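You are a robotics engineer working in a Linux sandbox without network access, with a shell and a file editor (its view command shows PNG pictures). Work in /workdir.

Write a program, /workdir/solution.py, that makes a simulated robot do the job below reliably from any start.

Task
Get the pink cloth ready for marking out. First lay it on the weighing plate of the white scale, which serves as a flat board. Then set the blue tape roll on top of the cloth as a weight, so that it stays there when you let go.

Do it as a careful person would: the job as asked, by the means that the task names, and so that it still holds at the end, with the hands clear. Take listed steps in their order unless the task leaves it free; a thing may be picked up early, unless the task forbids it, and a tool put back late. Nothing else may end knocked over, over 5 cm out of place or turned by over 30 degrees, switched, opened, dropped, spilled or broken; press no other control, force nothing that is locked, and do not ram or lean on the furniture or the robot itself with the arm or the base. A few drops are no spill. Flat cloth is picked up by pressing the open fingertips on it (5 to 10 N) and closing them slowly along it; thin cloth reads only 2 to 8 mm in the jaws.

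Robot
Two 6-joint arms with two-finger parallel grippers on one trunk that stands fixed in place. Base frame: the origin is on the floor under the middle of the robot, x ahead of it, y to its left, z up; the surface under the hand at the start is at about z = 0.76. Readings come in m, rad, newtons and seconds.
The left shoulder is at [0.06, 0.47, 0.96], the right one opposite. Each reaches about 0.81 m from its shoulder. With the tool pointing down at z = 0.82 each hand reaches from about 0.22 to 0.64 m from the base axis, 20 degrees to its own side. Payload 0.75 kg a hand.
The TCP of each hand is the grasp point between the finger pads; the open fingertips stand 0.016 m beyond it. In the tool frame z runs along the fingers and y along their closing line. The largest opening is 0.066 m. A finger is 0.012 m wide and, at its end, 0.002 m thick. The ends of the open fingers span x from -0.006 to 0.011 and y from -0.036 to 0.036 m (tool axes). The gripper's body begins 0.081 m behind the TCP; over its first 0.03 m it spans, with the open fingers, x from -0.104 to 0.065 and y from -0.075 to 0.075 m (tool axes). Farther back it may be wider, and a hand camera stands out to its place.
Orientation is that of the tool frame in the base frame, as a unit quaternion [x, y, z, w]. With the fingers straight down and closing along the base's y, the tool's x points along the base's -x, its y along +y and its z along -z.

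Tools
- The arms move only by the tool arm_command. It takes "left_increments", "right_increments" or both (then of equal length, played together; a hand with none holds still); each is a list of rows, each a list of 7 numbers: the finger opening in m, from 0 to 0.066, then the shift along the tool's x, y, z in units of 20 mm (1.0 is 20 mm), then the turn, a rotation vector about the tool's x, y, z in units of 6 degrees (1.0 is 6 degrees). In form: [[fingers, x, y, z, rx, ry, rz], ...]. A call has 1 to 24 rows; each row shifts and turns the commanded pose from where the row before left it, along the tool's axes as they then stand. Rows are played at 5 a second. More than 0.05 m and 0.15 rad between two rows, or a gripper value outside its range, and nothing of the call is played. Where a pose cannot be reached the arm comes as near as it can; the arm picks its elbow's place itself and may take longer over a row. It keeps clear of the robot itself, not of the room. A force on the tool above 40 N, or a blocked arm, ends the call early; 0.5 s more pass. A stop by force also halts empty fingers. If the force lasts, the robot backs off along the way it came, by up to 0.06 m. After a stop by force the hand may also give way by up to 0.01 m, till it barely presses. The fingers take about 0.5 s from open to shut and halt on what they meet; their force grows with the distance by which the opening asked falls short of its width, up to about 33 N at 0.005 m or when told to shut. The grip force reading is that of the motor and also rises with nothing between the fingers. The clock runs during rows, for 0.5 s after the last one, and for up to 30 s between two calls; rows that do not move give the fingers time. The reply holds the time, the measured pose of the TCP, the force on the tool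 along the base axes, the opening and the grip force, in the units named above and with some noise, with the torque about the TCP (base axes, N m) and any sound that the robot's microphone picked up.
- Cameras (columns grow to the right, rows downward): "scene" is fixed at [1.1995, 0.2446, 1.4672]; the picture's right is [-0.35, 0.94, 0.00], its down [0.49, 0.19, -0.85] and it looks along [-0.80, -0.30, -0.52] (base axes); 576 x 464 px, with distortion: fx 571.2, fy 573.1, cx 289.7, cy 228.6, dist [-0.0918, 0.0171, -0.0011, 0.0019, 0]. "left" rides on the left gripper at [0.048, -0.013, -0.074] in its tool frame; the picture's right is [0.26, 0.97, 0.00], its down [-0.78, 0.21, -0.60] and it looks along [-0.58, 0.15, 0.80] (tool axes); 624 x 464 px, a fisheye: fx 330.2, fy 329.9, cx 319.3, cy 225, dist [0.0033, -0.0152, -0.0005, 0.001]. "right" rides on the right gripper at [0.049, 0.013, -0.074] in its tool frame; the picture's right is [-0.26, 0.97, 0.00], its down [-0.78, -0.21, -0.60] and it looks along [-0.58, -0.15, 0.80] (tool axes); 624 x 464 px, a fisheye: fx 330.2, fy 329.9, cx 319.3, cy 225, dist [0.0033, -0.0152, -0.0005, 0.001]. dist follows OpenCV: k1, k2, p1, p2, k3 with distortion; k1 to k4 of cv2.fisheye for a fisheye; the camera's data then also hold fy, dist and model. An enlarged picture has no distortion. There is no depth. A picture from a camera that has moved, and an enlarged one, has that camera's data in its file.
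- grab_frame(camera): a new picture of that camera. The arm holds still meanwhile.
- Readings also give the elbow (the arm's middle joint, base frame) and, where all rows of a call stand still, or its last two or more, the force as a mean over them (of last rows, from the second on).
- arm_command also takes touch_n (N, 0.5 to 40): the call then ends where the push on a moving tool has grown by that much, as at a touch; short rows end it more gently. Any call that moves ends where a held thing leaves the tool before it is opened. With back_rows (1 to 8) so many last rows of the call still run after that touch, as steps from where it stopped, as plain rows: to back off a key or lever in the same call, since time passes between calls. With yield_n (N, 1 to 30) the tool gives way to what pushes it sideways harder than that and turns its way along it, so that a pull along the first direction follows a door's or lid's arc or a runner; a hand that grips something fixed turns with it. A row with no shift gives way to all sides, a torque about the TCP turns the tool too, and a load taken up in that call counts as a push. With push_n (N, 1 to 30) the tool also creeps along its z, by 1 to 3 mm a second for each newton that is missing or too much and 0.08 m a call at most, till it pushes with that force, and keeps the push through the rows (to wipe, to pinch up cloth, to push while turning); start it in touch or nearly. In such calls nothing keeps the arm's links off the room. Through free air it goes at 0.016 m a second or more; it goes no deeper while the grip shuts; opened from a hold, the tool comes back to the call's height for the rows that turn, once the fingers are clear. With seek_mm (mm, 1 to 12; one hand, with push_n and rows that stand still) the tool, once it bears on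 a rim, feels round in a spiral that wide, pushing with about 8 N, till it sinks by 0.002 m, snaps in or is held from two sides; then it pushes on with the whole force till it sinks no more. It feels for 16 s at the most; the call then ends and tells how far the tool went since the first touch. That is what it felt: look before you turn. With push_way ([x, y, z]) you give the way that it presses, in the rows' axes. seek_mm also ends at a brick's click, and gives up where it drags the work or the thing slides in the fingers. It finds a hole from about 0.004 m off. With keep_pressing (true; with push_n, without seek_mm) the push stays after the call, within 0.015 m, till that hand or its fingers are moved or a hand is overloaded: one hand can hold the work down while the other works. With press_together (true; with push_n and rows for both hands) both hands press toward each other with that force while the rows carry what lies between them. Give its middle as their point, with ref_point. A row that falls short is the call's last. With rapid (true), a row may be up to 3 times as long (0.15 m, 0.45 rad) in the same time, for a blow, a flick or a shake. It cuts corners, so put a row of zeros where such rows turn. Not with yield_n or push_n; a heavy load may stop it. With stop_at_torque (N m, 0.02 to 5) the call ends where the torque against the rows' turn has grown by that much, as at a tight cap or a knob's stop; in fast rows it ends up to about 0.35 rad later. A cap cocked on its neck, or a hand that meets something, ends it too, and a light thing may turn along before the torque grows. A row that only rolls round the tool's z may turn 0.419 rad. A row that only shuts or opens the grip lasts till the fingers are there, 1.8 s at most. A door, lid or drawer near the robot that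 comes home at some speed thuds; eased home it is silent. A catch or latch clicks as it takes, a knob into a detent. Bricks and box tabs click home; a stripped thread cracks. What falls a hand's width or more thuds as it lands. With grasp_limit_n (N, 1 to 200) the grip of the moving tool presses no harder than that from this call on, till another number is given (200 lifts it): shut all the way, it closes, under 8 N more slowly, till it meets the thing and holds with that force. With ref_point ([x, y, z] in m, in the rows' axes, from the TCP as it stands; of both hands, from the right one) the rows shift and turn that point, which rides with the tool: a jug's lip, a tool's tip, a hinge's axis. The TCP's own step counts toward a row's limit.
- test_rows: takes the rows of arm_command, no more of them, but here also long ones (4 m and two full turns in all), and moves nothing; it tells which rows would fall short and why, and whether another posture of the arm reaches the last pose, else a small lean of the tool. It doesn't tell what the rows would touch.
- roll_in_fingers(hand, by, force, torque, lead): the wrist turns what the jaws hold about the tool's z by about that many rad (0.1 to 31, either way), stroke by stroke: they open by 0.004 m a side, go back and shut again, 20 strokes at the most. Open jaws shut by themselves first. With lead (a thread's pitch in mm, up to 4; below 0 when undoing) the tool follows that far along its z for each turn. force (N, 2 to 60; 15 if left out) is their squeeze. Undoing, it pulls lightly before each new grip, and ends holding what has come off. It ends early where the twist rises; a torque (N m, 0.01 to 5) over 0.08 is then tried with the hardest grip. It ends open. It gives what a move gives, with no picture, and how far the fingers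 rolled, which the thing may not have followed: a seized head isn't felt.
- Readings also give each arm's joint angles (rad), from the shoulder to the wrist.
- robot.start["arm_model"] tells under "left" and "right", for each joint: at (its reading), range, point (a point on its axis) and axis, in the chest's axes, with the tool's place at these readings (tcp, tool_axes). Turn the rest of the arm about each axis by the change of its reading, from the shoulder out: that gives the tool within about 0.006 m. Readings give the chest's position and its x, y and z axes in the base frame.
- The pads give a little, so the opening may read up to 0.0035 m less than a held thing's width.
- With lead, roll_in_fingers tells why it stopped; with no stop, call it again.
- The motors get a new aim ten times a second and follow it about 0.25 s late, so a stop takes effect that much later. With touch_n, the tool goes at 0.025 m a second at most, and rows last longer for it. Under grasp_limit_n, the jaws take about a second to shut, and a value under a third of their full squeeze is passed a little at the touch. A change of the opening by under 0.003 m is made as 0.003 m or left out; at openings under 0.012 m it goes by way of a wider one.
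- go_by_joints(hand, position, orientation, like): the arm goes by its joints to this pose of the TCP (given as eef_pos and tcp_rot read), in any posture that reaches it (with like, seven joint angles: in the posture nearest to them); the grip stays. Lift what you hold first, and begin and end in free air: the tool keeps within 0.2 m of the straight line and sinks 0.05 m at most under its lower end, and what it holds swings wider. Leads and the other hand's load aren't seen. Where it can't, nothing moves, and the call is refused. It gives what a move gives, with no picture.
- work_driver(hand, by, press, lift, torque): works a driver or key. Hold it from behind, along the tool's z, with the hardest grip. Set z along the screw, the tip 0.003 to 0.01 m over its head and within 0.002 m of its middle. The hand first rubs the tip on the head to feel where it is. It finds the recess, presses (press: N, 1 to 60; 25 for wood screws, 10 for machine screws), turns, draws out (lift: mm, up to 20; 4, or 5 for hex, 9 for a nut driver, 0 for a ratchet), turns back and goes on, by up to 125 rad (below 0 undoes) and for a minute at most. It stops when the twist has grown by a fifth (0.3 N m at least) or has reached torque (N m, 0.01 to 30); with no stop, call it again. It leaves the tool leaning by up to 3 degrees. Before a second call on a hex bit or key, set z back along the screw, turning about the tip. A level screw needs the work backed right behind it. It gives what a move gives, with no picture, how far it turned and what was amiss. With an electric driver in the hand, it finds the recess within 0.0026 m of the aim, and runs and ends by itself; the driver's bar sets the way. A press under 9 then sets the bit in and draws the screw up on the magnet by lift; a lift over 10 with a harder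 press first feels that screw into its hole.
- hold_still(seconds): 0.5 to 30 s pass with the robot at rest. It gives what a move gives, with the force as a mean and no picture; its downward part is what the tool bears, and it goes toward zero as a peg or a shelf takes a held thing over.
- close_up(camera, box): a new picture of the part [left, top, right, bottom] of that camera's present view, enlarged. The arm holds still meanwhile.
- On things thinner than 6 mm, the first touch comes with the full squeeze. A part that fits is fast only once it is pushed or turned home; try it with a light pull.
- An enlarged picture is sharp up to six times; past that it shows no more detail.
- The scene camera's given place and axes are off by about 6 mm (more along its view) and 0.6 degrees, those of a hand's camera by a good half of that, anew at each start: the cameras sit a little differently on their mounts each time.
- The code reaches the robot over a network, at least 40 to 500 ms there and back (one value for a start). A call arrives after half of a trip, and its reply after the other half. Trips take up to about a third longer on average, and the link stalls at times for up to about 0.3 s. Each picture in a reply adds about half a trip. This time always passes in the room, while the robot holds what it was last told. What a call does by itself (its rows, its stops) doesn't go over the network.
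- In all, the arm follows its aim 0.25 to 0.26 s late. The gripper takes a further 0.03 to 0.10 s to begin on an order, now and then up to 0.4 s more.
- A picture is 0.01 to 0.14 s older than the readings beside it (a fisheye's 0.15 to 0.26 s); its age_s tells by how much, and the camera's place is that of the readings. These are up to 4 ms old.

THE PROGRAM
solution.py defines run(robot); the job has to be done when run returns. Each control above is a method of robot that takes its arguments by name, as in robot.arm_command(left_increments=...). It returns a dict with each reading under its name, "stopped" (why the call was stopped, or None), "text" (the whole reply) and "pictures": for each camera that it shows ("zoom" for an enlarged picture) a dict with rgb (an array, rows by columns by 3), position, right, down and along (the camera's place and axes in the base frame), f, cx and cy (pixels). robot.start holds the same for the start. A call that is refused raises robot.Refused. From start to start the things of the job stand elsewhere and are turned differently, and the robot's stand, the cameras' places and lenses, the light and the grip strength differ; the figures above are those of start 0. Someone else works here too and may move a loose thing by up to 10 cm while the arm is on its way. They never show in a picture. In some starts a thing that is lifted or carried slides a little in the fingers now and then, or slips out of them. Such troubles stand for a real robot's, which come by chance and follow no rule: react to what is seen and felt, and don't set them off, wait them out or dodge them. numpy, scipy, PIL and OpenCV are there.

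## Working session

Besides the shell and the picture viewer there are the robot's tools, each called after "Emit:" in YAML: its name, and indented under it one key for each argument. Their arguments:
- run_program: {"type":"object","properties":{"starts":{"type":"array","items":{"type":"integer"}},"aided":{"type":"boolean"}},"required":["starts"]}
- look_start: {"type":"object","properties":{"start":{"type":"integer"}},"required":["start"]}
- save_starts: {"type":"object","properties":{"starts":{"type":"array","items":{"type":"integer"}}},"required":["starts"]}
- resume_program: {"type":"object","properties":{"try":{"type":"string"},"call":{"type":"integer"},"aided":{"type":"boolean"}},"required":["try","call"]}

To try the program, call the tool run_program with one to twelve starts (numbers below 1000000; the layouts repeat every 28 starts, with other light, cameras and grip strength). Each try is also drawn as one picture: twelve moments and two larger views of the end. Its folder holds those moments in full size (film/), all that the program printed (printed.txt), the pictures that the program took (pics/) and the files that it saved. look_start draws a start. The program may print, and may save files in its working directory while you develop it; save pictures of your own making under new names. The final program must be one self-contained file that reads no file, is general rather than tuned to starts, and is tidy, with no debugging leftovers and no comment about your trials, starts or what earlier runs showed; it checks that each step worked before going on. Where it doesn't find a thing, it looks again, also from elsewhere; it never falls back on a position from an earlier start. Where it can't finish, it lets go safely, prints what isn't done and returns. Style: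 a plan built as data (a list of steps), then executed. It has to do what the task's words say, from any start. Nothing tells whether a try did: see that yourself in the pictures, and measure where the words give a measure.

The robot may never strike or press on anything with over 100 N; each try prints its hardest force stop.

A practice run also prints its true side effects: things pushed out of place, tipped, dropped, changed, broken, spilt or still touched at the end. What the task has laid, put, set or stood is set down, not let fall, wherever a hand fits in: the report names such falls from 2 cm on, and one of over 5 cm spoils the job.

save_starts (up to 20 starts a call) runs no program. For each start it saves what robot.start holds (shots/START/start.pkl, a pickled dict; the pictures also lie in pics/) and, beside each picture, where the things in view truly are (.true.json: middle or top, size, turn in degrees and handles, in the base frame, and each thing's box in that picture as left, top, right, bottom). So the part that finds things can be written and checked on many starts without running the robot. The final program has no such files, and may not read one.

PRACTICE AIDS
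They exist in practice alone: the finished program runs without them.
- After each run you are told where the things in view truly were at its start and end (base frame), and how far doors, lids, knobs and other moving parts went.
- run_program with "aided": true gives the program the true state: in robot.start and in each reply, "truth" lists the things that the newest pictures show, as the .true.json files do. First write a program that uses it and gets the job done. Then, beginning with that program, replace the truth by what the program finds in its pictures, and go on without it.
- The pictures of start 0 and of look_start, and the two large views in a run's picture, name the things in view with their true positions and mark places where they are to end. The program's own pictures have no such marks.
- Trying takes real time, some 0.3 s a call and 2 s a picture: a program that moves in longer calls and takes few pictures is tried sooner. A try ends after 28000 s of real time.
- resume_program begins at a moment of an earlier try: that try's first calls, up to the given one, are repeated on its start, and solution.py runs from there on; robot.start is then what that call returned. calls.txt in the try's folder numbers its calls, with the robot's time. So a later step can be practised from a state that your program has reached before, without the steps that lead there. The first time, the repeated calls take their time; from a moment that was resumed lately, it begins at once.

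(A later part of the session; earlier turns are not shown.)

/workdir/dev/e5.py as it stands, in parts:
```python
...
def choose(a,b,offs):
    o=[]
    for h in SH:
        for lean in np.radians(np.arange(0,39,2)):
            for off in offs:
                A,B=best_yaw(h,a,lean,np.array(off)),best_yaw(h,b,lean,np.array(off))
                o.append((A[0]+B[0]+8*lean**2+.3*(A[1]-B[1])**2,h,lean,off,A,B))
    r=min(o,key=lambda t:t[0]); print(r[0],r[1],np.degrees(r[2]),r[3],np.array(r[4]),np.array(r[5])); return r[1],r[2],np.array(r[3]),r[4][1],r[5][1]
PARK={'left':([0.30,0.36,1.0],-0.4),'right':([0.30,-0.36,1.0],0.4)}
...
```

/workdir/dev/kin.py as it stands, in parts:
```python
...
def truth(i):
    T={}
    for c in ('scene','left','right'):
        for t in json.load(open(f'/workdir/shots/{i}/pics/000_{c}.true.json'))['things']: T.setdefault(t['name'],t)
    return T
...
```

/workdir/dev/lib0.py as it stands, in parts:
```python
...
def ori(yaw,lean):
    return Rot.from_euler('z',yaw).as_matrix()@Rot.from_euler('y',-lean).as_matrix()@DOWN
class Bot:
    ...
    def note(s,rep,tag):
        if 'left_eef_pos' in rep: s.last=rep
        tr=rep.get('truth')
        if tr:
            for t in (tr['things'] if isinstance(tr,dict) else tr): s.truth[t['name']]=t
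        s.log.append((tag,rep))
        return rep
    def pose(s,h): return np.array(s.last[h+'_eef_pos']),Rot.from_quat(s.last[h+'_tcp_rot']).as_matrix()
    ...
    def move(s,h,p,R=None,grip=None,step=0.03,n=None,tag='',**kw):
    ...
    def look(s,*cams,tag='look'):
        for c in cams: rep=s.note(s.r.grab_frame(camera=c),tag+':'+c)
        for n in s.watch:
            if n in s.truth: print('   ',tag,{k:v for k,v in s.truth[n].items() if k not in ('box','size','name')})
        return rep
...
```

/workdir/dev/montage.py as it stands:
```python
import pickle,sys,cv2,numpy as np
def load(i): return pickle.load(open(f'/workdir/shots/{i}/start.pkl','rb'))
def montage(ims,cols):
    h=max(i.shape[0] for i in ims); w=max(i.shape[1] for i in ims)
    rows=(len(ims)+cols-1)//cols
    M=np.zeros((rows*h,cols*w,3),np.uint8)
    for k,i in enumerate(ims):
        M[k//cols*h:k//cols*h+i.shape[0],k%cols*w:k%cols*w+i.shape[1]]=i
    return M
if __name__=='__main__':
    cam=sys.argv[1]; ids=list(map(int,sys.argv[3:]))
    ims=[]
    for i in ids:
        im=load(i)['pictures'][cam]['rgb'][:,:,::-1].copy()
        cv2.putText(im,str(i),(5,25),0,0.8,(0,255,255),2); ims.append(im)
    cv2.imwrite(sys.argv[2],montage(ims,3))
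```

Emit:
run_program:
  starts: [0,2,12]
  aided: true

```text
start 0: the program ran to its end; ended at 82 s after 81 calls; force stops 0; side effects: none; picture: runs/007_start0/film.png
truly, at the start (base frame, m): pink cloth middle [0.481, -0.101, 0.778], its own corners [[0.476, -0.095, 0.761], [0.501, -0.119, 0.761], [0.494, -0.095, 0.761], [0.465, -0.088, 0.761]], 31% lying open; kitchen scale pan top [0.418, 0.112, 0.778], turned -90.0 degrees; masking tape middle [0.329, -0.172, 0.772], turned -19.0 degrees; fan shell middle [0.529, -0.403, 0.824], turned -71.0 degrees; fan shell middle [0.492, -0.398, 0.809], turned -67.0 degrees; fan shell middle [0.401, -0.414, 0.797], turned 31.0 degrees; foam tray middle [0.425, -0.425, 0.785], turned -88.0 degrees; kitchen scale tare button middle [0.314, 0.057, 0.779], slid to -0.0 (shut 0.0, open 0.002); kitchen scale middle [0.4, 0.112, 0.769], turned -90.0 degrees; small button middle [0.345, -0.582, 0.782], turned 15.0 degrees; small button middle [0.353, -0.588, 0.782], turned 32.0 degrees; small button middle [0.325, -0.584, 0.787], turned 100.0 degrees; small button middle [0.342, -0.593, 0.789], turned -38.0 degrees; small button middle [0.327, -0.582, 0.783], turned 53.0 degrees; small button middle [0.336, -0.585, 0.781], turned -62.0 degrees; small button middle [0.304, -0.578, 0.785], turned -121.0 degrees
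truly, at the end (base frame, m): pink cloth middle [0.415, 0.115, 0.782], its own corners [[0.405, 0.117, 0.786], [0.404, 0.119, 0.779], [0.467, 0.121, 0.779], [0.396, 0.117, 0.779]], 39% lying open; kitchen scale pan top [0.418, 0.112, 0.778], turned -90.0 degrees; masking tape middle [0.413, 0.122, 0.795], turned -17.0 degrees; fan shell middle [0.401, -0.414, 0.797], turned 31.0 degrees; foam tray middle [0.425, -0.425, 0.785], turned -88.0 degrees; fan shell middle [0.492, -0.398, 0.809], turned -67.0 degrees; socket lead middle [0.388, 0.506, 0.783], turned to -80.0 degrees (shut 0.0, open 105.0); wired fan shell middle [0.39, 0.51, 0.777], turned 4.0 degrees; fan shell middle [0.529, -0.403, 0.824], turned -71.0 degrees; passed tote middle [0.385, 0.54, 0.79], turned -92.0 degrees; small button middle [0.304, -0.578, 0.785], turned -121.0 degrees; small button middle [0.325, -0.584, 0.787], turned 100.0 degrees; small button middle [0.312, -0.582, 0.784], turned -106.0 degrees; small button middle [0.327, -0.582, 0.783], turned 53.0 degrees; small button middle [0.317, -0.583, 0.782], turned 1.0 degrees; small button middle [0.345, -0.582, 0.782], turned 15.0 degrees
truly, parts that move: kitchen scale tare button slides from 0 (shut) to 2 (open) mm: -0 at the start, -0 to -0 on the way, -0 at the end; socket lead turns from 0 (shut) to 105 (open) degrees: -80 at the start, -80 to -80 on the way, -80 at the end; socket lead turns from 0 (shut) to 105 (open) degrees: -80 at the start, -80 to -80 on the way, -80 at the end; socket lead turns from 0 (shut) to 105 (open) degrees: -80 at the start, -80 to -80 on the way, -80 at the end

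start 2: the program ran to its end; ended at 84 s after 82 calls; force stops 0; side effects: none; picture: runs/007_start2/film.png
truly, at the start (base frame, m): pink cloth middle [0.481, -0.051, 0.778], its own corners [[0.476, -0.045, 0.761], [0.501, -0.069, 0.761], [0.494, -0.045, 0.761], [0.465, -0.038, 0.761]], 31% lying open; kitchen scale pan top [0.418, 0.151, 0.778], turned -90.0 degrees; masking tape middle [0.319, -0.084, 0.772], turned -46.0 degrees; kitchen scale tare button middle [0.314, 0.096, 0.779], slid to -0.0 (shut 0.0, open 0.002); kitchen scale middle [0.4, 0.151, 0.769], turned -90.0 degrees; fan shell middle [0.4, -0.364, 0.797], turned 31.0 degrees; fan shell middle [0.492, -0.348, 0.809], turned -67.0 degrees; foam tray middle [0.425, -0.375, 0.785], turned -88.0 degrees; fan shell middle [0.529, -0.353, 0.824], turned -71.0 degrees
truly, at the end (base frame, m): pink cloth middle [0.412, 0.143, 0.783], its own corners [[0.412, 0.154, 0.779], [0.503, 0.072, 0.785], [0.406, 0.151, 0.78], [0.378, 0.158, 0.779]], 47% lying open; kitchen scale pan top [0.418, 0.151, 0.778], turned -90.0 degrees; masking tape middle [0.424, 0.14, 0.794], turned -48.0 degrees; fan shell middle [0.4, -0.364, 0.797], turned 31.0 degrees; foam tray middle [0.425, -0.375, 0.785], turned -88.0 degrees; small button middle [0.303, -0.528, 0.785], turned -121.0 degrees; fan shell middle [0.492, -0.348, 0.809], turned -67.0 degrees; small button middle [0.325, -0.534, 0.787], turned 100.0 degrees; small button middle [0.312, -0.532, 0.784], turned -106.0 degrees; small button middle [0.327, -0.532, 0.783], turned 53.0 degrees; small button middle [0.317, -0.533, 0.782], turned 1.0 degrees; small button middle [0.345, -0.533, 0.782], turned 15.0 degrees; small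 button middle [0.342, -0.543, 0.789], turned -38.0 degrees; small button middle [0.298, -0.54, 0.784], turned -45.0 degrees; small button middle [0.302, -0.536, 0.78], turned -13.0 degrees; small button middle [0.335, -0.535, 0.781], turned -62.0 degrees
truly, parts that move: kitchen scale tare button slides from 0 (shut) to 2 (open) mm: -0 at the start, -0 to -0 on the way, -0 at the end; socket lead turns from 0 (shut) to 105 (open) degrees: -80 at the start, -80 to -80 on the way, -80 at the end; socket lead turns from 0 (shut) to 105 (open) degrees: -80 at the start, -80 to -80 on the way, -80 at the end

start 12: the program ran to its end; ended at 87 s after 84 calls; force stops 1, the hardest at 40 N; side effects: none; picture: runs/007_start12/film.png
truly, at the start (base frame, m): pink cloth middle [0.481, -0.201, 0.778], its own corners [[0.476, -0.195, 0.761], [0.501, -0.219, 0.761], [0.494, -0.195, 0.761], [0.465, -0.188, 0.761]], 31% lying open; kitchen scale pan top [0.392, -0.01, 0.778], turned -90.0 degrees; masking tape middle [0.316, -0.205, 0.772], turned -86.0 degrees; kitchen scale tare button middle [0.288, -0.065, 0.779], slid to -0.0 (shut 0.0, open 0.002); kitchen scale middle [0.374, -0.01, 0.769], turned -90.0 degrees; fan shell middle [0.4, -0.514, 0.797], turned 31.0 degrees; fan shell middle [0.492, -0.498, 0.809], turned -67.0 degrees; fan shell middle [0.529, -0.503, 0.824], turned -71.0 degrees; foam tray middle [0.425, -0.525, 0.785], turned -88.0 degrees
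truly, at the end (base frame, m): pink cloth middle [0.38, -0.005, 0.791], its own corners [[0.385, -0.016, 0.788], [0.395, -0.002, 0.781], [0.402, 0.009, 0.779], [0.387, -0.002, 0.779]], 32% lying open; kitchen scale pan top [0.392, -0.01, 0.778], turned -90.0 degrees; masking tape middle [0.327, -0.273, 0.772], turned -97.0 degrees; socket lead middle [0.388, 0.406, 0.783], turned to -80.0 degrees (shut 0.0, open 105.0); wired fan shell middle [0.39, 0.41, 0.777], turned 4.0 degrees; passed tote middle [0.385, 0.44, 0.79], turned -92.0 degrees; charging socket middle [0.414, 0.412, 0.77], turned 4.0 degrees; socket lead middle [0.388, 0.484, 0.783], turned to -80.0 degrees (shut 0.0, open 105.0); wired fan shell middle [0.39, 0.485, 0.777], turned -2.0 degrees; fan shell middle [0.4, -0.514, 0.797], turned 31.0 degrees; foam tray middle [0.425, -0.525, 0.785], turned -88.0 degrees; fan shell middle [0.492, -0.498, 0.809], turned -67.0 degrees; fan shell middle [0.529, -0.503, 0.824], turned -71.0 degrees; kitchen scale tare button middle [0.288, -0.065, 0.779], slid to -0.0 (shut 0.0, open 0.002); small button middle [0.303, -0.678, 0.785], turned -121.0 degrees; small button middle [0.312, -0.682, 0.784], turned -106.0 degrees
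truly, parts that move: kitchen scale tare button slides from 0 (shut) to 2 (open) mm: -0 at the start, -0 to -0 on the way, -0 at the end; socket lead turns from 0 (shut) to 105 (open) degrees: -80 at the start, -80 to -80 on the way, -80 at the end; socket lead turns from 0 (shut) to 105 (open) degrees: -80 at the start, -80 to -80 on the way, -80 at the end
```

```bash
cd /workdir; sed 's/ stop=None//; s/  */ /g' runs/007_start12/trace.txt | cut -c1-170 | tail -52; echo; sed 's/ stop=None//; s/  */ /g' runs/007_start0/trace.txt | cut -c1-170 | tail -32
```

```text
 cloth [ 0.062 -0.198 0.004] 0.812 0.21 tape [-0.076 -0.195 -0.006] 0 [0.76, 0.785]
draw t=27.2 right p=[ 0.445 -0.2096 0.8001] err=[ 6.3 -7.1 -10.7] F=[25.2, 9.8, -9.6] w=0.004 ff=33.3
 cloth [ 0.057 -0.2 0.005] 0.813 0.22 tape [-0.076 -0.195 -0.006] 0 [0.76, 0.785]
draw t=28.7 right p=[ 0.4403 -0.2111 0.8028] err=[11.6 -8.6 -8. ] F=[31.2, 9.2, -11.4] w=0.0039 ff=33.7
 cloth [ 0.053 -0.201 0.006] 0.813 0.21 tape [-0.076 -0.195 -0.006] 0 [0.76, 0.785]
draw t=30.2 right p=[ 0.4174 -0.2048 0.7999] err=[ -1.3 -2.3 -10.9] F=[14.3, 9.3, -6.9] w=0.0039 ff=33.4
 cloth [ 0.027 -0.196 0.005] 0.812 0.2 tape [-0.076 -0.195 -0.006] 0 [0.76, 0.785]
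lift t=32.5 right p=[ 0.414 -0.2069 0.8595] err=[ -4.7 -4.4 -16.3] F=[-0.1, -1.3, -10.2] w=0.0039 ff=32.6
 cloth [ 0.023 -0.197 0.063] 0.872 0.2 tape [-0.076 -0.195 -0.006] 0 [0.76, 0.785]
over t=35.7 right p=[ 0.3914 -0.016 0.8621] err=[ 1. -3.7 -1.7] F=[-13.5, -18.2, -0.1] w=0.0038 ff=33.2
 cloth [ 0.001 -0.005 0.066] 0.873 0.19 tape [-0.076 -0.195 -0.006] 0 [0.76, 0.785]
lower t=38.7 right p=[ 0.3923 -0.0121 0.8032] err=[1.9 0.2 4.4] F=[2.4, 3.8, 5.3] w=0.0038 ff=32.8
 cloth [ 0.002 -0.002 0.014] 0.822 0.2 tape [-0.076 -0.195 -0.006] 0 [0.76, 0.785]
open t=40.6 right p=[ 0.3931 -0.0121 0.8028] err=[2.7 0.2 4. ] F=[-2.0, -2.8, -1.1] w=0.0198 ff=0.2
open t=41.7 right p=[ 0.3919 -0.0115 0.8027] err=[1.5 0.8 3.9] F=[0.3, 2.8, 0.3] w=0.0348 ff=0.1
open t=42.7 right p=[ 0.3924 -0.0119 0.8027] err=[2. 0.4 3.9] F=[-1.8, -3.6, -1.1] w=0.0498 ff=0.0
open t=43.8 right p=[ 0.3928 -0.0116 0.8023] err=[2.4 0.7 3.5] F=[8.4, 11.5, -0.8] w=0.0658 ff=0.0
 cloth [ 0.001 -0.001 0.013] 0.82 0.32 tape [-0.076 -0.195 -0.006] 0 [0.76, 0.785]
up t=47.0 right p=[ 0.3874 -0.0176 0.8891] err=[ -3. -5.3 -24.7] F=[-0.2, -1.0, -8.9] w=0.0658 ff=0.2
 cloth [-0.002 -0.006 0.013] 0.821 0.33 tape [-0.076 -0.195 -0.006] 0 [0.76, 0.785]
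0.1779787097849563 right 6.000000000000001 (0, 0.047, 0.016) [0. 0.8027 0.3494 0.0517] [0.0668 0.5234 0.5238 0.1185]
above t=50.9 right p=[ 0.345 -0.2393 0.9014] err=[-2.6 0.6 -8.5] F=[11.7, 10.3, -1.4] w=0.0658 ff=0.0
 cloth [-0.002 -0.006 0.013] 0.821 0.33 tape [-0.076 -0.195 -0.006] 0 [0.76, 0.785]
pre t=53.6 right p=[ 0.3524 -0.2375 0.8307] err=[2.6 0.2 5.6] F=[0.8, 2.1, 6.5] w=0.0549 ff=0.0
 cloth [-0.002 -0.006 0.013] 0.821 0.33 tape [-0.08 -0.261 -0.006] 0 [0.76, 0.785]
down t=56.4 right p=[ 0.3593 -0.2289 0.8023] err=[12.1 8.9 27.9] F=[0.0, -0.5, 4.6] w=0.0549 ff=0.2 stop=stopped in row 7 (right hand): the force on the tool passed its l
 cloth [-0.002 -0.006 0.013] 0.821 0.33 tape [-0.072 -0.252 -0.005] 0 [0.76, 0.785]
shut t=58.0 right p=[ 0.359 -0.2288 0.8025] err=[-0.3 0.1 0.2] F=[-3.1, -1.2, -0.5] w=0.0399 ff=0.0
shut t=59.0 right p=[ 0.3593 -0.2292 0.8025] err=[ 0. -0.3 0.2] F=[4.0, 1.9, 2.0] w=0.0279 ff=0.3
shut t=60.3 right p=[ 0.3587 -0.2279 0.8026] err=[-0.6 1. 0.3] F=[-0.4, 0.3, 1.5] w=0.0 ff=26.5
 cloth [-0.002 -0.006 0.013] 0.821 0.33 tape [-0.064 -0.262 -0.006] 0 [0.76, 0.785]
lift t=62.8 right p=[ 0.3456 -0.2404 0.8535] err=[ -4.2 -2.7 -11.6] F=[-0.6, -0.8, -9.5] w=0.0 ff=26.1
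 cloth [-0.002 -0.006 0.013] 0.821 0.33 tape [-0.065 -0.263 -0.006] 0 [0.76, 0.785]
over t=66.7 right p=[ 0.4133 -0.0616 0.8623] err=[-0.2 -4.9 2.2] F=[-14.0, -16.7, -2.0] w=0.0 ff=25.7
 cloth [-0.002 -0.006 0.013] 0.821 0.33 tape [-0.065 -0.263 -0.006] 0 [0.76, 0.785]
lower t=69.0 right p=[ 0.4161 -0.0558 0.8254] err=[2.6 0.9 5.3] F=[2.7, 3.4, 5.7] w=0.0 ff=25.8
 cloth [-0.002 -0.006 0.013] 0.821 0.33 tape [-0.065 -0.263 -0.006] 0 [0.76, 0.785]
touch t=70.5 right p=[ 0.416 -0.0558 0.8198] err=[2.5 0.9 4.7] F=[3.4, 3.2, 5.1] w=0.0 ff=25.6
touch t=71.4 right p=[ 0.4162 -0.0554 0.815 ] err=[2.7 1.3 4.9] F=[3.0, 2.8, 5.6] w=0.0 ff=25.0
touch t=72.2 right p=[ 0.4157 -0.0561 0.8096] err=[2.2 0.6 4.5] F=[3.1, 3.2, 6.4] w=0.0 ff=25.7
touch t=73.1 right p=[ 0.4157 -0.0561 0.8043] err=[2.2 0.6 4.2] F=[2.2, 2.7, 5.6] w=0.0 ff=26.5
touch t=73.9 right p=[ 0.4157 -0.056 0.8002] err=[2.2 0.7 5.1] F=[3.0, 3.9, 5.0] w=0.0 ff=25.7
touch t=74.8 right p=[ 0.4154 -0.0561 0.7951] err=[1.9 0.6 5. ] F=[0.3, -1.2, 5.2] w=0.0 ff=25.2
touch t=75.7 right p=[ 0.4158 -0.0558 0.7938] err=[2.3 0.9 8.7] F=[0.6, -0.2, 10.5] w=0.0 ff=25.7
touch t=76.5 right p=[ 0.416 -0.0557 0.7937] err=[ 2.5 1. 13.6] F=[-3.4, -4.2, 16.8] w=0.0 ff=25.9
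 cloth [-0.002 -0.005 0.013] 0.821 0.33 tape [-0.065 -0.263 -0.006] 0 [0.76, 0.785]
open t=79.5 right p=[ 0.4174 -0.0575 0.7945] err=[ 3.9 -0.8 14.4] F=[-4.8, -6.3, -0.2] w=0.04 ff=0.1
 cloth [-0.008 0.005 0.013] 0.82 0.31 tape [-0.065 -0.263 -0.006] 0 [0.76, 0.785]
up t=83.0 right p=[ 0.4117 -0.0621 0.8757] err=[ -1.8 -5.4 -24.4] F=[-0.5, -0.4, -8.5] w=0.04 ff=0.1
 cloth [-0.012 0.005 0.013] 0.819 0.32 tape [-0.065 -0.263 -0.006] 0 [0.76, 0.785]
park t=86.5 right p=[ 0.3015 -0.357 0.9977] err=[ 1.5 3. -2.3] F=[11.5, 6.6, 2.0] w=0.04 ff=0.1
 cloth [-0.012 0.005 0.013] 0.819 0.32 tape [-0.065 -0.263 -0.006] 0 [0.76, 0.785]

up t=45.5 right p=[0.4145 0.0984 0.88 ] err=[ 1.7 -5.2 -30.6] F=[-2.1, -2.9, -6.8] w=0.066 ff=0.0
 cloth [-0.001 0.005 0.009] 0.808 0.37 tape [-0.089 -0.284 -0.006] 0 [0.76, 0.785]
4.20632753232767 right 36.0 (0, 0.047, 0.016) [0. 0.8365 0.2796 0.033 ] [1.0403 0.6753 0.5517 0.1102]
above t=49.6 right p=[ 0.3521 -0.2132 0.9032] err=[ 0. 3.4 -3.5] F=[10.0, 9.5, -3.3] w=0.066 ff=0.1
 cloth [-0.001 0.005 0.009] 0.808 0.37 tape [-0.089 -0.284 -0.006] 0 [0.76, 0.785]
pre t=52.0 right p=[ 0.366 -0.2041 0.8318] err=[ 2.1 -0.6 4.4] F=[-7.2, -4.9, 3.6] w=0.055 ff=0.1
 cloth [-0.001 0.005 0.009] 0.808 0.37 tape [-0.089 -0.284 -0.006] 0 [0.76, 0.785]
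down t=54.3 right p=[ 0.3682 -0.2018 0.7863] err=[6.4 1.1 8.3] F=[2.9, 1.8, 8.3] w=0.0548 ff=0.0
 cloth [-0.001 0.005 0.009] 0.808 0.37 tape [-0.089 -0.284 -0.006] 0 [0.76, 0.785]
shut t=55.6 right p=[ 0.366 -0.1995 0.7859] err=[4.2 3.4 7.9] F=[-1.4, -1.1, 10.7] w=0.04 ff=0.7
shut t=56.6 right p=[ 0.3647 -0.1984 0.7857] err=[2.9 4.5 7.7] F=[-3.8, 2.1, 6.3] w=0.0284 ff=0.8
shut t=57.8 right p=[ 0.3649 -0.1985 0.7859] err=[3.1 4.4 7.9] F=[-3.3, 2.7, 6.1] w=0.0188 ff=33.2
 cloth [-0.001 0.005 0.009] 0.808 0.37 tape [-0.102 -0.289 -0.006] 0 [0.76, 0.785]
lift t=60.5 right p=[ 0.3599 -0.206 0.8576] err=[-4. -2.5 -9.8] F=[-4.6, 2.5, -8.1] w=0.0186 ff=33.3
 cloth [-0.001 0.005 0.009] 0.808 0.37 tape [-0.094 -0.288 0.074] 4 [0.835, 0.87]
over t=65.4 right p=[0.4497 0.0771 0.8603] err=[ 3.3 -3.2 -2.1] F=[-14.6, -23.6, -1.1] w=0.0186 ff=33.2
 cloth [-0.001 0.005 0.009] 0.808 0.37 tape [-0.005 0.008 0.077] 5 [0.835, 0.874]
lower t=67.6 right p=[0.4503 0.0798 0.8258] err=[ 3.9 -0.5 3.4] F=[3.6, 5.7, 4.0] w=0.0186 ff=32.8
 cloth [-0.001 0.005 0.008] 0.808 0.37 tape [-0.005 0.01 0.042] 6 [0.8, 0.84]
touch t=68.7 right p=[0.4501 0.0797 0.8203] err=[ 3.7 -0.6 2.9] F=[0.7, 1.2, 3.5] w=0.0186 ff=33.1
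touch t=69.5 right p=[0.4499 0.0801 0.8161] err=[ 3.5 -0.2 3.7] F=[1.7, 2.5, 4.1] w=0.0186 ff=32.8
touch t=70.3 right p=[0.4499 0.0802 0.8124] err=[ 3.5 -0.1 5. ] F=[3.9, 6.0, 5.3] w=0.0186 ff=32.6
touch t=71.1 right p=[0.4498 0.0803 0.8071] err=[ 3.4 -0. 4.7] F=[4.3, 5.7, 4.8] w=0.0186 ff=33.2
touch t=71.9 right p=[0.45 0.0808 0.8045] err=[3.6 0.5 7.1] F=[2.2, 6.0, 5.6] w=0.0186 ff=32.8
touch t=72.7 right p=[0.4504 0.0815 0.8041] err=[ 4. 1.2 11.7] F=[-5.3, -9.8, 8.3] w=0.0184 ff=33.3
 cloth [-0.003 0.004 0.005] 0.799 0.38 tape [-0.005 0.013 0.021] 7 [0.778, 0.82]
open t=75.0 right p=[0.4508 0.0815 0.8042] err=[ 4.4 1.2 11.8] F=[0.3, -0.9, -0.2] w=0.0396 ff=0.0
 cloth [-0.003 0.004 0.004] 0.797 0.39 tape [-0.004 0.013 0.017] 3 [0.779, 0.812]
up t=78.2 right p=[0.447 0.0758 0.8721] err=[ 0.6 -4.5 -30.3] F=[-1.9, -4.0, -7.8] w=0.0396 ff=0.1
 cloth [-0.003 0.003 0.004] 0.797 0.39 tape [-0.005 0.01 0.017] 3 [0.779, 0.812]
park t=82.3 right p=[ 0.3031 -0.3557 0.9994] err=[ 3.1 4.3 -0.6] F=[10.4, 6.0, 2.6] w=0.0396 ff=0.1
 cloth [-0.003 0.003 0.004] 0.797 0.39 tape [-0.005 0.01 0.017] 3 [0.779, 0.812]
```

View /workdir/runs/007_start2/film.png

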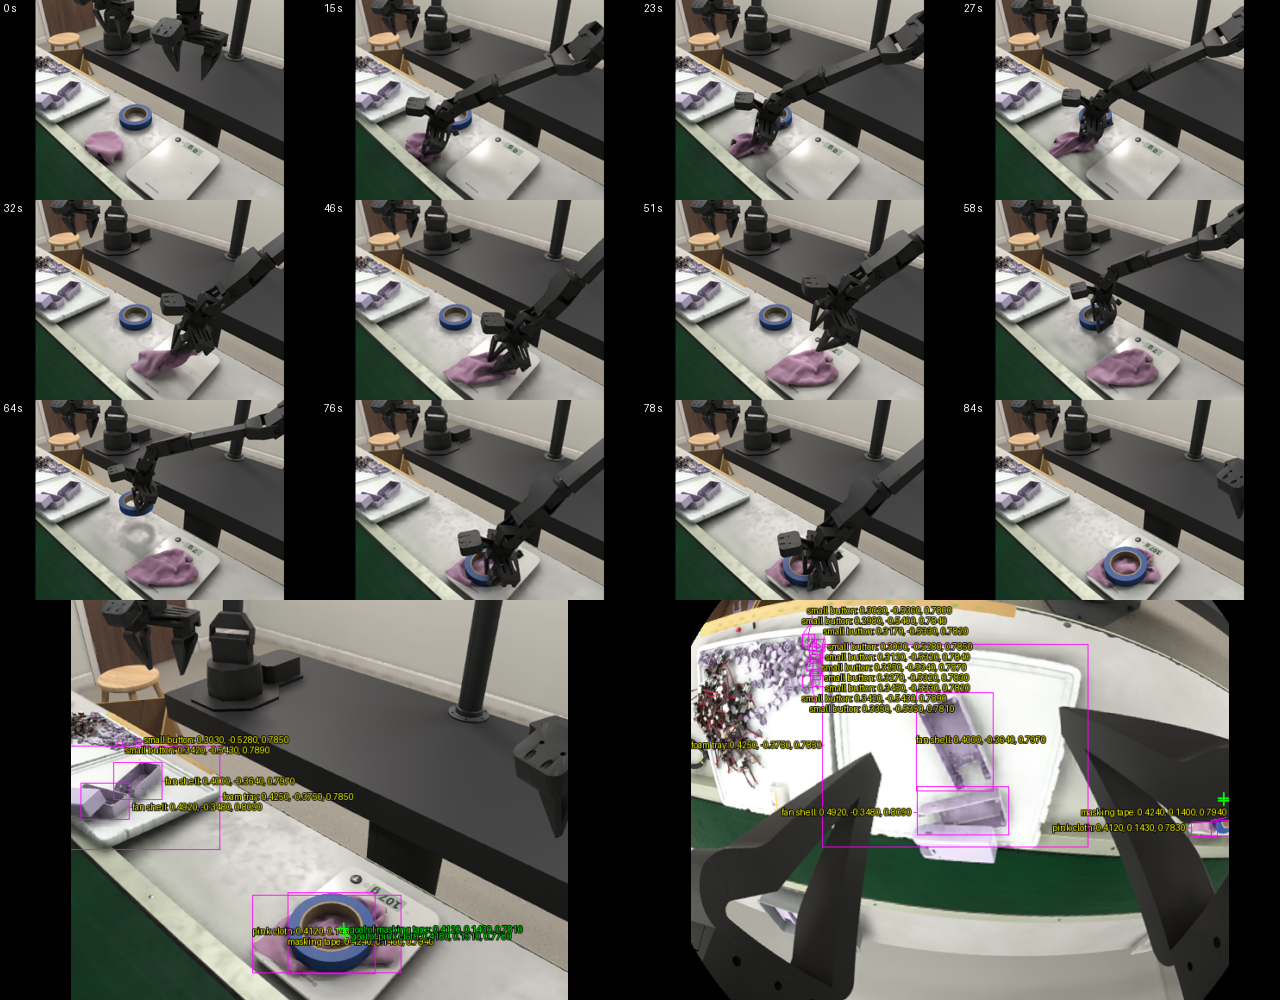

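```bash
cd /workdir; sed 's/ stop=None//; s/  */ /g; s/ tape .*//' runs/007_start2/trace.txt | cut -c1-150 | sed -n '4,42p' | grep -v shut; cat > dev/mlog.py <<'E'
import sys,pickle,cv2; sys.path.insert(0,'/workdir/dev')
from montage import montage
ims=[]
for d in sys.argv[3:]:
    prev=''
    for tag,r in pickle.load(open(d+'/log.pkl','rb')):
        if not tag.startswith('look'): prev=tag; continue
        for c,p in r['pictures'].items():
            if c!='scene' and prev in sys.argv[1].split(','):
                im=cv2.resize(p['rgb'][:,:,::-1],None,fx=.6,fy=.6,interpolation=cv2.INTER_AREA); cv2.putText(im,d[-7:]+' '+prev+' '+c,(5,18),0,0.5,(0,255,255),1); ims.append(im)
cv2.imwrite('/workdir/viz/a.png',montage(ims,int(sys.argv[2])))
E
python3 dev/mlog.py above,pre,lift,over,up 5 runs/007_start0 runs/007_start2
```

```text
3.6924243329558677 left 34.0 (0, 0, 0.016) [ 0.8673 -0.8912 0.5495 0.1542] [ 0. -0.7279 0.3587 0.0849]
above t=8.3 left p=[ 0.4639 -0.0267 0.9013] err=[-0.9 4.3 3.2] F=[-13.3, 17.2, -1.0] w=0.0659 ff=0.0
 cloth [ 0.063 -0.202 0. ] 0.81 0.31
down t=11.1 left p=[ 0.4752 -0.0407 0.7902] err=[-0.2 3.3 1.9] F=[-13.2, 16.9, 4.8] w=0.0659 ff=0.0
touch t=11.8 left p=[ 0.4754 -0.0412 0.7857] err=[0. 2.8 2.4] F=[-13.5, 17.6, 5.3] w=0.0659 ff=0.1
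touch t=12.6 left p=[ 0.4757 -0.0417 0.7831] err=[0.3 2.3 4.8] F=[-14.2, 17.6, 5.9] w=0.0659 ff=0.1
touch t=13.4 left p=[ 0.4771 -0.0432 0.7822] err=[1.7 0.8 8.9] F=[-12.9, 17.4, 8.2] w=0.0659 ff=0.1
up t=21.2 left p=[ 0.4727 -0.0396 0.7864] err=[ -2.7 4.4 -21.9] F=[9.8, -11.4, -7.9] w=0.0036 ff=32.9
draw t=23.4 left p=[ 0.447 -0.0368 0.788 ] err=[ 1.6 7.2 -20.3] F=[17.1, -20.7, -7.2] w=0.0036 ff=32.9
 cloth [ 0.039 -0.198 -0.005] 0.805 0.26
draw t=24.6 left p=[ 0.4398 -0.0349 0.7898] err=[ 4.4 9.1 -18.5] F=[18.3, -20.3, -6.7] w=0.0036 ff=33.0
 cloth [ 0.034 -0.196 -0.004] 0.807 0.27
draw t=25.9 left p=[ 0.4342 -0.0327 0.7907] err=[ 8.8 11.3 -17.6] F=[20.3, -18.9, -7.9] w=0.0036 ff=32.9
 cloth [ 0.029 -0.195 -0.004] 0.807 0.28
draw t=27.1 left p=[ 0.4294 -0.0301 0.7918] err=[ 14. 13.9 -16.5] F=[23.0, -17.9, -7.8] w=0.0036 ff=32.8
 cloth [ 0.025 -0.193 -0.004] 0.808 0.29
lift t=29.2 left p=[ 0.4128 -0.0374 0.8515] err=[ -2.6 6.6 -21.8] F=[-2.4, 1.8, -8.8] w=0.0034 ff=32.9
 cloth [ 0.002 -0.197 0.042] 0.869 0.22
over t=32.2 left p=[0.41 0.1562 0.8542] err=[-1.3 -0.8 -7.1] F=[10.2, -11.1, -5.7] w=0.0034 ff=33.3
 cloth [-0.002 -0.008 0.045] 0.871 0.26
lower t=34.7 left p=[0.412 0.1546 0.8038] err=[ 0.7 -2.4 7.5] F=[-0.3, 0.1, 5.9] w=0.0034 ff=32.9
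 cloth [ 0.003 -0.009 0.011] 0.819 0.34
open t=40.5 left p=[0.412 0.1553 0.8027] err=[ 0.7 -1.7 6.4] F=[-1.7, 1.1, 4.1] w=0.0204 ff=0.0
open t=46.0 left p=[0.4121 0.1552 0.8024] err=[ 0.8 -1.8 6.1] F=[0.6, -1.3, 4.7] w=0.0355 ff=0.1
open t=46.8 left p=[0.4121 0.1553 0.8022] err=[ 0.8 -1.7 5.9] F=[-4.7, 4.1, 3.2] w=0.0504 ff=0.1
open t=47.8 left p=[0.4119 0.1554 0.8021] err=[ 0.6 -1.6 5.8] F=[-5.1, 4.2, 3.2] w=0.0659 ff=0.1
 cloth [ 0.004 -0.008 0.011] 0.816 0.46
up t=50.5 left p=[0.4068 0.1585 0.8989] err=[ -4.5 1.5 -12.4] F=[-1.0, 0.0, -9.3] w=0.0659 ff=0.1
 cloth [ 0.001 -0.006 0.011] 0.817 0.45
0.9777188974361413 left 18.0 (0, -0.047, 0.016) [ 0.1857 -0.6448 0.5307 0.0314] [ 0. -0.7357 0.4209 0.1353]
above t=53.8 left p=[ 0.3409 -0.0378 0.9128] err=[1.1 3.1 2.7] F=[-9.1, 19.8, -3.5] w=0.0659 ff=0.0
 cloth [ 0.001 -0.006 0.011] 0.817 0.45
pre t=56.2 left p=[ 0.346 -0.0485 0.8345] err=[-1.2 -2.1 7.9] F=[0.5, -2.4, 5.8] w=0.055 ff=0.1
 cloth [ 0.001 -0.006 0.011] 0.817 0.45
down t=58.3 left p=[ 0.3476 -0.0467 0.7822] err=[-0.9 -2.3 8.5] F=[2.3, -6.3, 4.4] w=0.055 ff=0.1
```

View /workdir/viz/a.png

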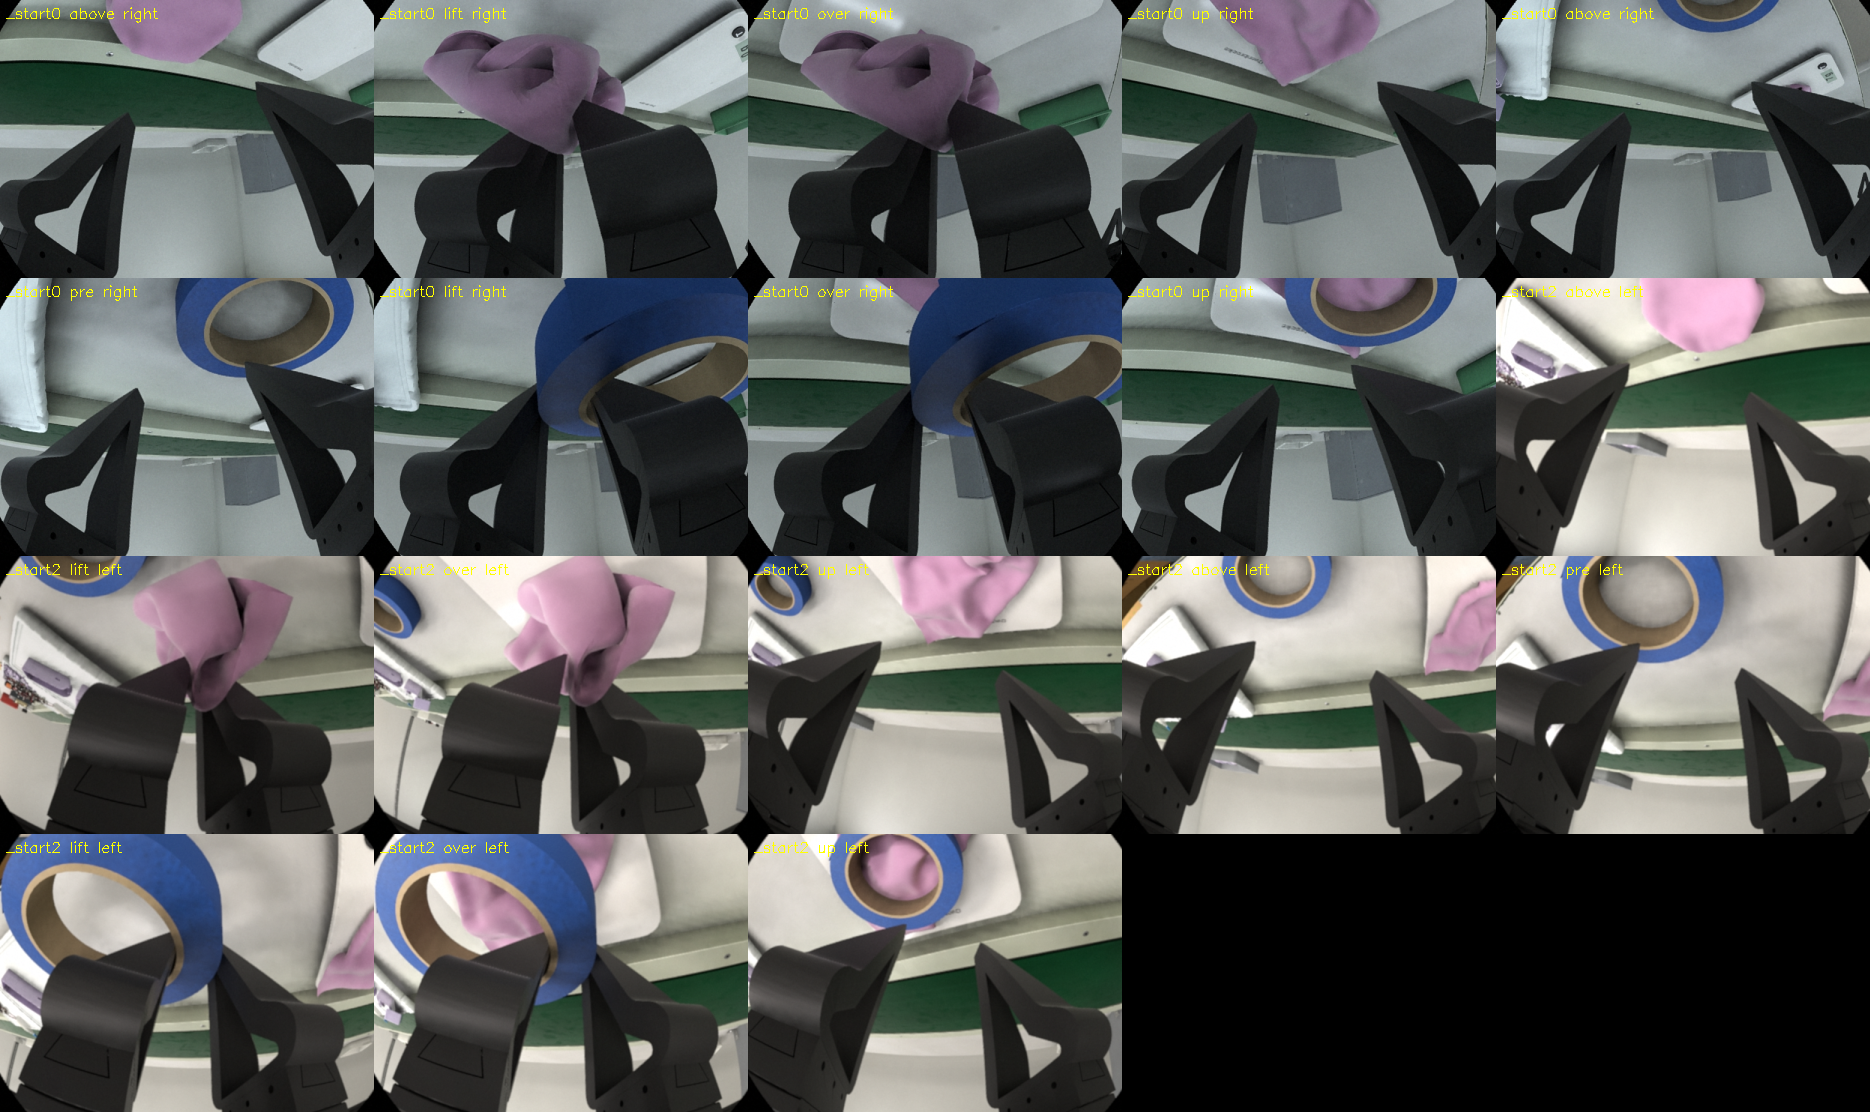

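```bash
cd /workdir; cat > dev/t3.py <<'E'
import sys; sys.path.insert(0,'/workdir/dev')
from cam import *; from kin import truth,load
import json
def bal(rgb):
    f=cv2.GaussianBlur(rgb.astype(np.float32),(0,0),1.0)+4
    v=f.mean(2); l=np.log(f); a=l[...,0]-l[...,1]; b=l[...,2]-l[...,1]
    m=(v>0.6*np.percentile(v,95))&(f.max(2)<250)&(np.abs(a)<0.25)&(np.abs(b)<0.25)
    w=np.percentile(v,90)
    return a-np.median(a[m]),b-np.median(b[m]),v/w,np.median(a[m]),np.median(b[m])
S={k:[] for k in ('cloth','shell','blue','wb','robot')}
for i in range(28):
    s=load(i)
    for c,p in s['pictures'].items():
        a,b,v,wa,wb=bal(p['rgb']); S['wb'].append((wa,wb))
        for t in json.load(open(f'/workdir/shots/{i}/pics/000_{c}.true.json'))['things']:
            if 'box' not in t: continue
            k={'pink cloth':'cloth','fan shell':'shell','wired fan shell':'shell','masking tape':'blue'}.get(t['name'])
            if not k: continue
            l,tp,r,bt=t['box']; sl=np.s_[max(tp,0):bt,max(l,0):r]
            A,B,V=a[sl],b[sl],v[sl]
            m=(V>0.15)&(((A+B>0.15)&(A>-0.02)) if k!='blue' else (B-A>0.3))
            if m.sum()>300: S[k].append([np.median(A[m]),np.median(B[m]),np.median((A-B)[m]),np.percentile((A-B)[m],10),np.percentile((A-B)[m],90),np.median(V[m])])
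        if c!='scene':
            S['robot'].append(np.percentile(v[330:440,60:130] if c=='right' else v[330:440,500:560],[10,50]))
for k,x in S.items(): print(k,len(x)); print(np.percentile(np.array(x),[0,5,50,95,100],axis=0))
E
python3 dev/t3.py
```

```text
cloth 82
[[0.2198 0.1769 0.0239 0.0121 0.0283 0.6133]
 [0.2261 0.191  0.029  0.015  0.0469 0.6607]
 [0.2546 0.2062 0.0483 0.0375 0.0587 0.7709]
 [0.2774 0.2174 0.0665 0.0563 0.0781 0.8614]
 [0.2867 0.2201 0.0785 0.0692 0.0897 0.9302]]
shell 186
[[ 0.0306  0.1354 -0.1931 -0.2139 -0.132   0.4739]
 [ 0.0377  0.1464 -0.1414 -0.1794 -0.1206  0.5311]
 [ 0.0715  0.1812 -0.1146 -0.1327 -0.0932  0.6871]
 [ 0.2577  0.223   0.0461  0.0375  0.0522  0.9096]
 [ 0.2627  0.29    0.0524  0.0456  0.0625  1.0984]]
blue 76
[[-1.0052 -0.4765 -0.9592 -1.102  -0.5543  0.154 ]
 [-0.3655  0.4342 -0.8919 -1.0535 -0.5266  0.4193]
 [-0.2939  0.4887 -0.7813 -0.937  -0.4605  0.5276]
 [-0.2328  0.5362 -0.6638 -0.8117 -0.4004  0.579 ]
 [-0.1877  0.5638 -0.3465 -0.389  -0.3122  0.6055]]
wb 84
[[-0.0969 -0.0955]
 [-0.0603 -0.0812]
 [-0.0086 -0.042 ]
 [ 0.0387  0.0067]
 [ 0.0571  0.0467]]
robot 56
[[0.0852 0.123 ]
 [0.1001 0.1312]
 [0.1308 0.1809]
 [0.1599 0.3849]
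 [0.1691 0.4404]]
```

```bash
cd /workdir; cat > dev/quiet.py <<'E'

def _quiet(run0=run):
    import contextlib
    def run(robot):
        with open('trace.txt','w') as f, contextlib.redirect_stdout(f): run0(robot)
    return run
run=_quiet()
E
sed -n '1,/^PARK/p' dev/e5.py > dev/e6.py; cat >> dev/e6.py <<'E'
def run(robot):
    b=Bot(robot); b.watch=[]
    Z=np.array([0,0,1.])
    def park(h): b.move(h,PARK[h][0],ori(PARK[h][1],0),tag='park')
    def touch(h,tag):
        p=b.cmd[h][0].copy(); lag=b.pose(h)[0][2]-p[2]
        for i in range(14):
            p=p-0.005*Z; b.move(h,p,n=1,tag=tag)
            if b.pose(h)[0][2]-p[2]>lag+0.006: break
    park('left'); park('right'); b.look('scene')
    c=np.array(b.truth['pink cloth']['centre']); pan=np.array(b.truth['kitchen scale pan']['top']); c[2]=0.76
    h,lean,off,y0,y1=choose(c,pan,[(0,0,0.016)])
    R=ori(y0,lean); g=c-R@off
    b.move(h,g+0.10*Z-0.03*R[:,2],R,tag='above')
    b.move(h,g+0.015*Z,R,step=0.012,tag='down'); touch(h,'touch')
    for w in (0.05,0.035,0.02): b.move(h,b.cmd[h][0],grip=w,n=1,tag='shut')
    b.move(h,b.cmd[h][0],grip=0.0,n=2,tag='shut')
    b.move(h,g+0.055*Z,R,step=0.01,tag='up')
    free=0
    for s in (0.02,0.035,0.045,0.055,0.065,0.075,0.085,0.095):
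        b.move(h,g+0.055*Z-[s,0,0],R,step=0.004,tag='draw%.0f'%(s*1000))
        for k in range(3 if s>0.03 else 0):
            rep=b.note(robot.hold_still(seconds=2),'hold'); b.look('scene'); t=b.truth['pink cloth']; far=max(t['corners'])
            print('      ',np.round((b.pose(h)[0]-b.cmd[h][0])*1000,1),rep[h+'_wrist_force'],np.array(far)-[c[0],c[1],0])
            if far[0]-c[0]<0.04: free+=1; break
        if free>1: break
E
cat dev/lib0.py dev/e6.py dev/quiet.py > solution.py
```

```text
(no output)
```

Emit:
run_program:
  starts: [2,12]
  aided: true

```text
start 2: the program ran to its end; ended at 63 s after 41 calls; force stops 0; side effects: pink cloth is still touched; picture: runs/008_start2/film.png
truly, at the start (base frame, m): pink cloth middle [0.481, -0.051, 0.778], its own corners [[0.476, -0.045, 0.761], [0.501, -0.069, 0.761], [0.494, -0.045, 0.761], [0.465, -0.038, 0.761]], 31% lying open; kitchen scale pan top [0.418, 0.151, 0.778], turned -90.0 degrees; masking tape middle [0.319, -0.084, 0.772], turned -46.0 degrees; kitchen scale tare button middle [0.314, 0.096, 0.779], slid to -0.0 (shut 0.0, open 0.002); kitchen scale middle [0.4, 0.151, 0.769], turned -90.0 degrees; fan shell middle [0.4, -0.364, 0.797], turned 31.0 degrees; fan shell middle [0.492, -0.348, 0.809], turned -67.0 degrees; foam tray middle [0.425, -0.375, 0.785], turned -88.0 degrees; fan shell middle [0.529, -0.353, 0.824], turned -71.0 degrees
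truly, at the end (base frame, m): pink cloth middle [0.41, -0.048, 0.787], its own corners [[0.397, -0.04, 0.797], [0.465, -0.049, 0.762], [0.403, -0.046, 0.79], [0.382, -0.023, 0.772]], 24% lying open; kitchen scale pan top [0.418, 0.151, 0.778], turned -90.0 degrees; masking tape middle [0.319, -0.084, 0.772], turned -46.0 degrees; kitchen scale tare button middle [0.314, 0.096, 0.779], slid to -0.0 (shut 0.0, open 0.002); kitchen scale middle [0.4, 0.151, 0.769], turned -90.0 degrees; fan shell middle [0.4, -0.364, 0.797], turned 31.0 degrees; foam tray middle [0.425, -0.375, 0.785], turned -88.0 degrees; small button middle [0.303, -0.528, 0.785], turned -121.0 degrees; fan shell middle [0.492, -0.348, 0.809], turned -67.0 degrees; small button middle [0.325, -0.534, 0.787], turned 100.0 degrees; small button middle [0.312, -0.532, 0.784], turned -106.0 degrees; small button middle [0.327, -0.532, 0.783], turned 53.0 degrees; small button middle [0.317, -0.533, 0.782], turned 1.0 degrees; small button middle [0.345, -0.533, 0.782], turned 15.0 degrees; small button middle [0.342, -0.543, 0.789], turned -38.0 degrees; small button middle [0.298, -0.54, 0.784], turned -45.0 degrees
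truly, parts that move: kitchen scale tare button slides from 0 (shut) to 2 (open) mm: -0 at the start, -0 to -0 on the way, -0 at the end; socket lead turns from 0 (shut) to 105 (open) degrees: -80 at the start, -80 to -80 on the way, -80 at the end; socket lead turns from 0 (shut) to 105 (open) degrees: -80 at the start, -80 to -80 on the way, -80 at the end

start 12: the program ran to its end; ended at 54 s after 36 calls; force stops 0; side effects: pink cloth is still touched; picture: runs/008_start12/film.png
truly, at the start (base frame, m): pink cloth middle [0.481, -0.201, 0.778], its own corners [[0.476, -0.195, 0.761], [0.501, -0.219, 0.761], [0.494, -0.195, 0.761], [0.465, -0.188, 0.761]], 31% lying open; kitchen scale pan top [0.392, -0.01, 0.778], turned -90.0 degrees; masking tape middle [0.316, -0.205, 0.772], turned -86.0 degrees; kitchen scale tare button middle [0.288, -0.065, 0.779], slid to -0.0 (shut 0.0, open 0.002); kitchen scale middle [0.374, -0.01, 0.769], turned -90.0 degrees; fan shell middle [0.4, -0.514, 0.797], turned 31.0 degrees; fan shell middle [0.492, -0.498, 0.809], turned -67.0 degrees; fan shell middle [0.529, -0.503, 0.824], turned -71.0 degrees; foam tray middle [0.425, -0.525, 0.785], turned -88.0 degrees
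truly, at the end (base frame, m): pink cloth middle [0.414, -0.207, 0.797], its own corners [[0.415, -0.203, 0.815], [0.42, -0.202, 0.79], [0.438, -0.193, 0.761], [0.403, -0.212, 0.804]], 19% lying open; kitchen scale pan top [0.392, -0.01, 0.778], turned -90.0 degrees; masking tape middle [0.316, -0.205, 0.772], turned -86.0 degrees; kitchen scale tare button middle [0.288, -0.065, 0.779], slid to -0.0 (shut 0.0, open 0.002); kitchen scale middle [0.374, -0.01, 0.769], turned -90.0 degrees; socket lead middle [0.388, 0.406, 0.783], turned to -80.0 degrees (shut 0.0, open 105.0); wired fan shell middle [0.39, 0.41, 0.777], turned 4.0 degrees; passed tote middle [0.385, 0.44, 0.79], turned -92.0 degrees; charging socket middle [0.414, 0.412, 0.77], turned 4.0 degrees; socket lead middle [0.388, 0.484, 0.783], turned to -80.0 degrees (shut 0.0, open 105.0); wired fan shell middle [0.39, 0.485, 0.777], turned -2.0 degrees; fan shell middle [0.492, -0.498, 0.809], turned -67.0 degrees; fan shell middle [0.4, -0.514, 0.797], turned 31.0 degrees; fan shell middle [0.529, -0.503, 0.824], turned -71.0 degrees; foam tray middle [0.425, -0.525, 0.785], turned -88.0 degrees
truly, parts that move: kitchen scale tare button slides from 0 (shut) to 2 (open) mm: -0 at the start, -0 to -0 on the way, -0 at the end; socket lead turns from 0 (shut) to 105 (open) degrees: -80 at the start, -80 to -80 on the way, -80 at the end; socket lead turns from 0 (shut) to 105 (open) degrees: -80 at the start, -80 to -80 on the way, -80 at the end
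```

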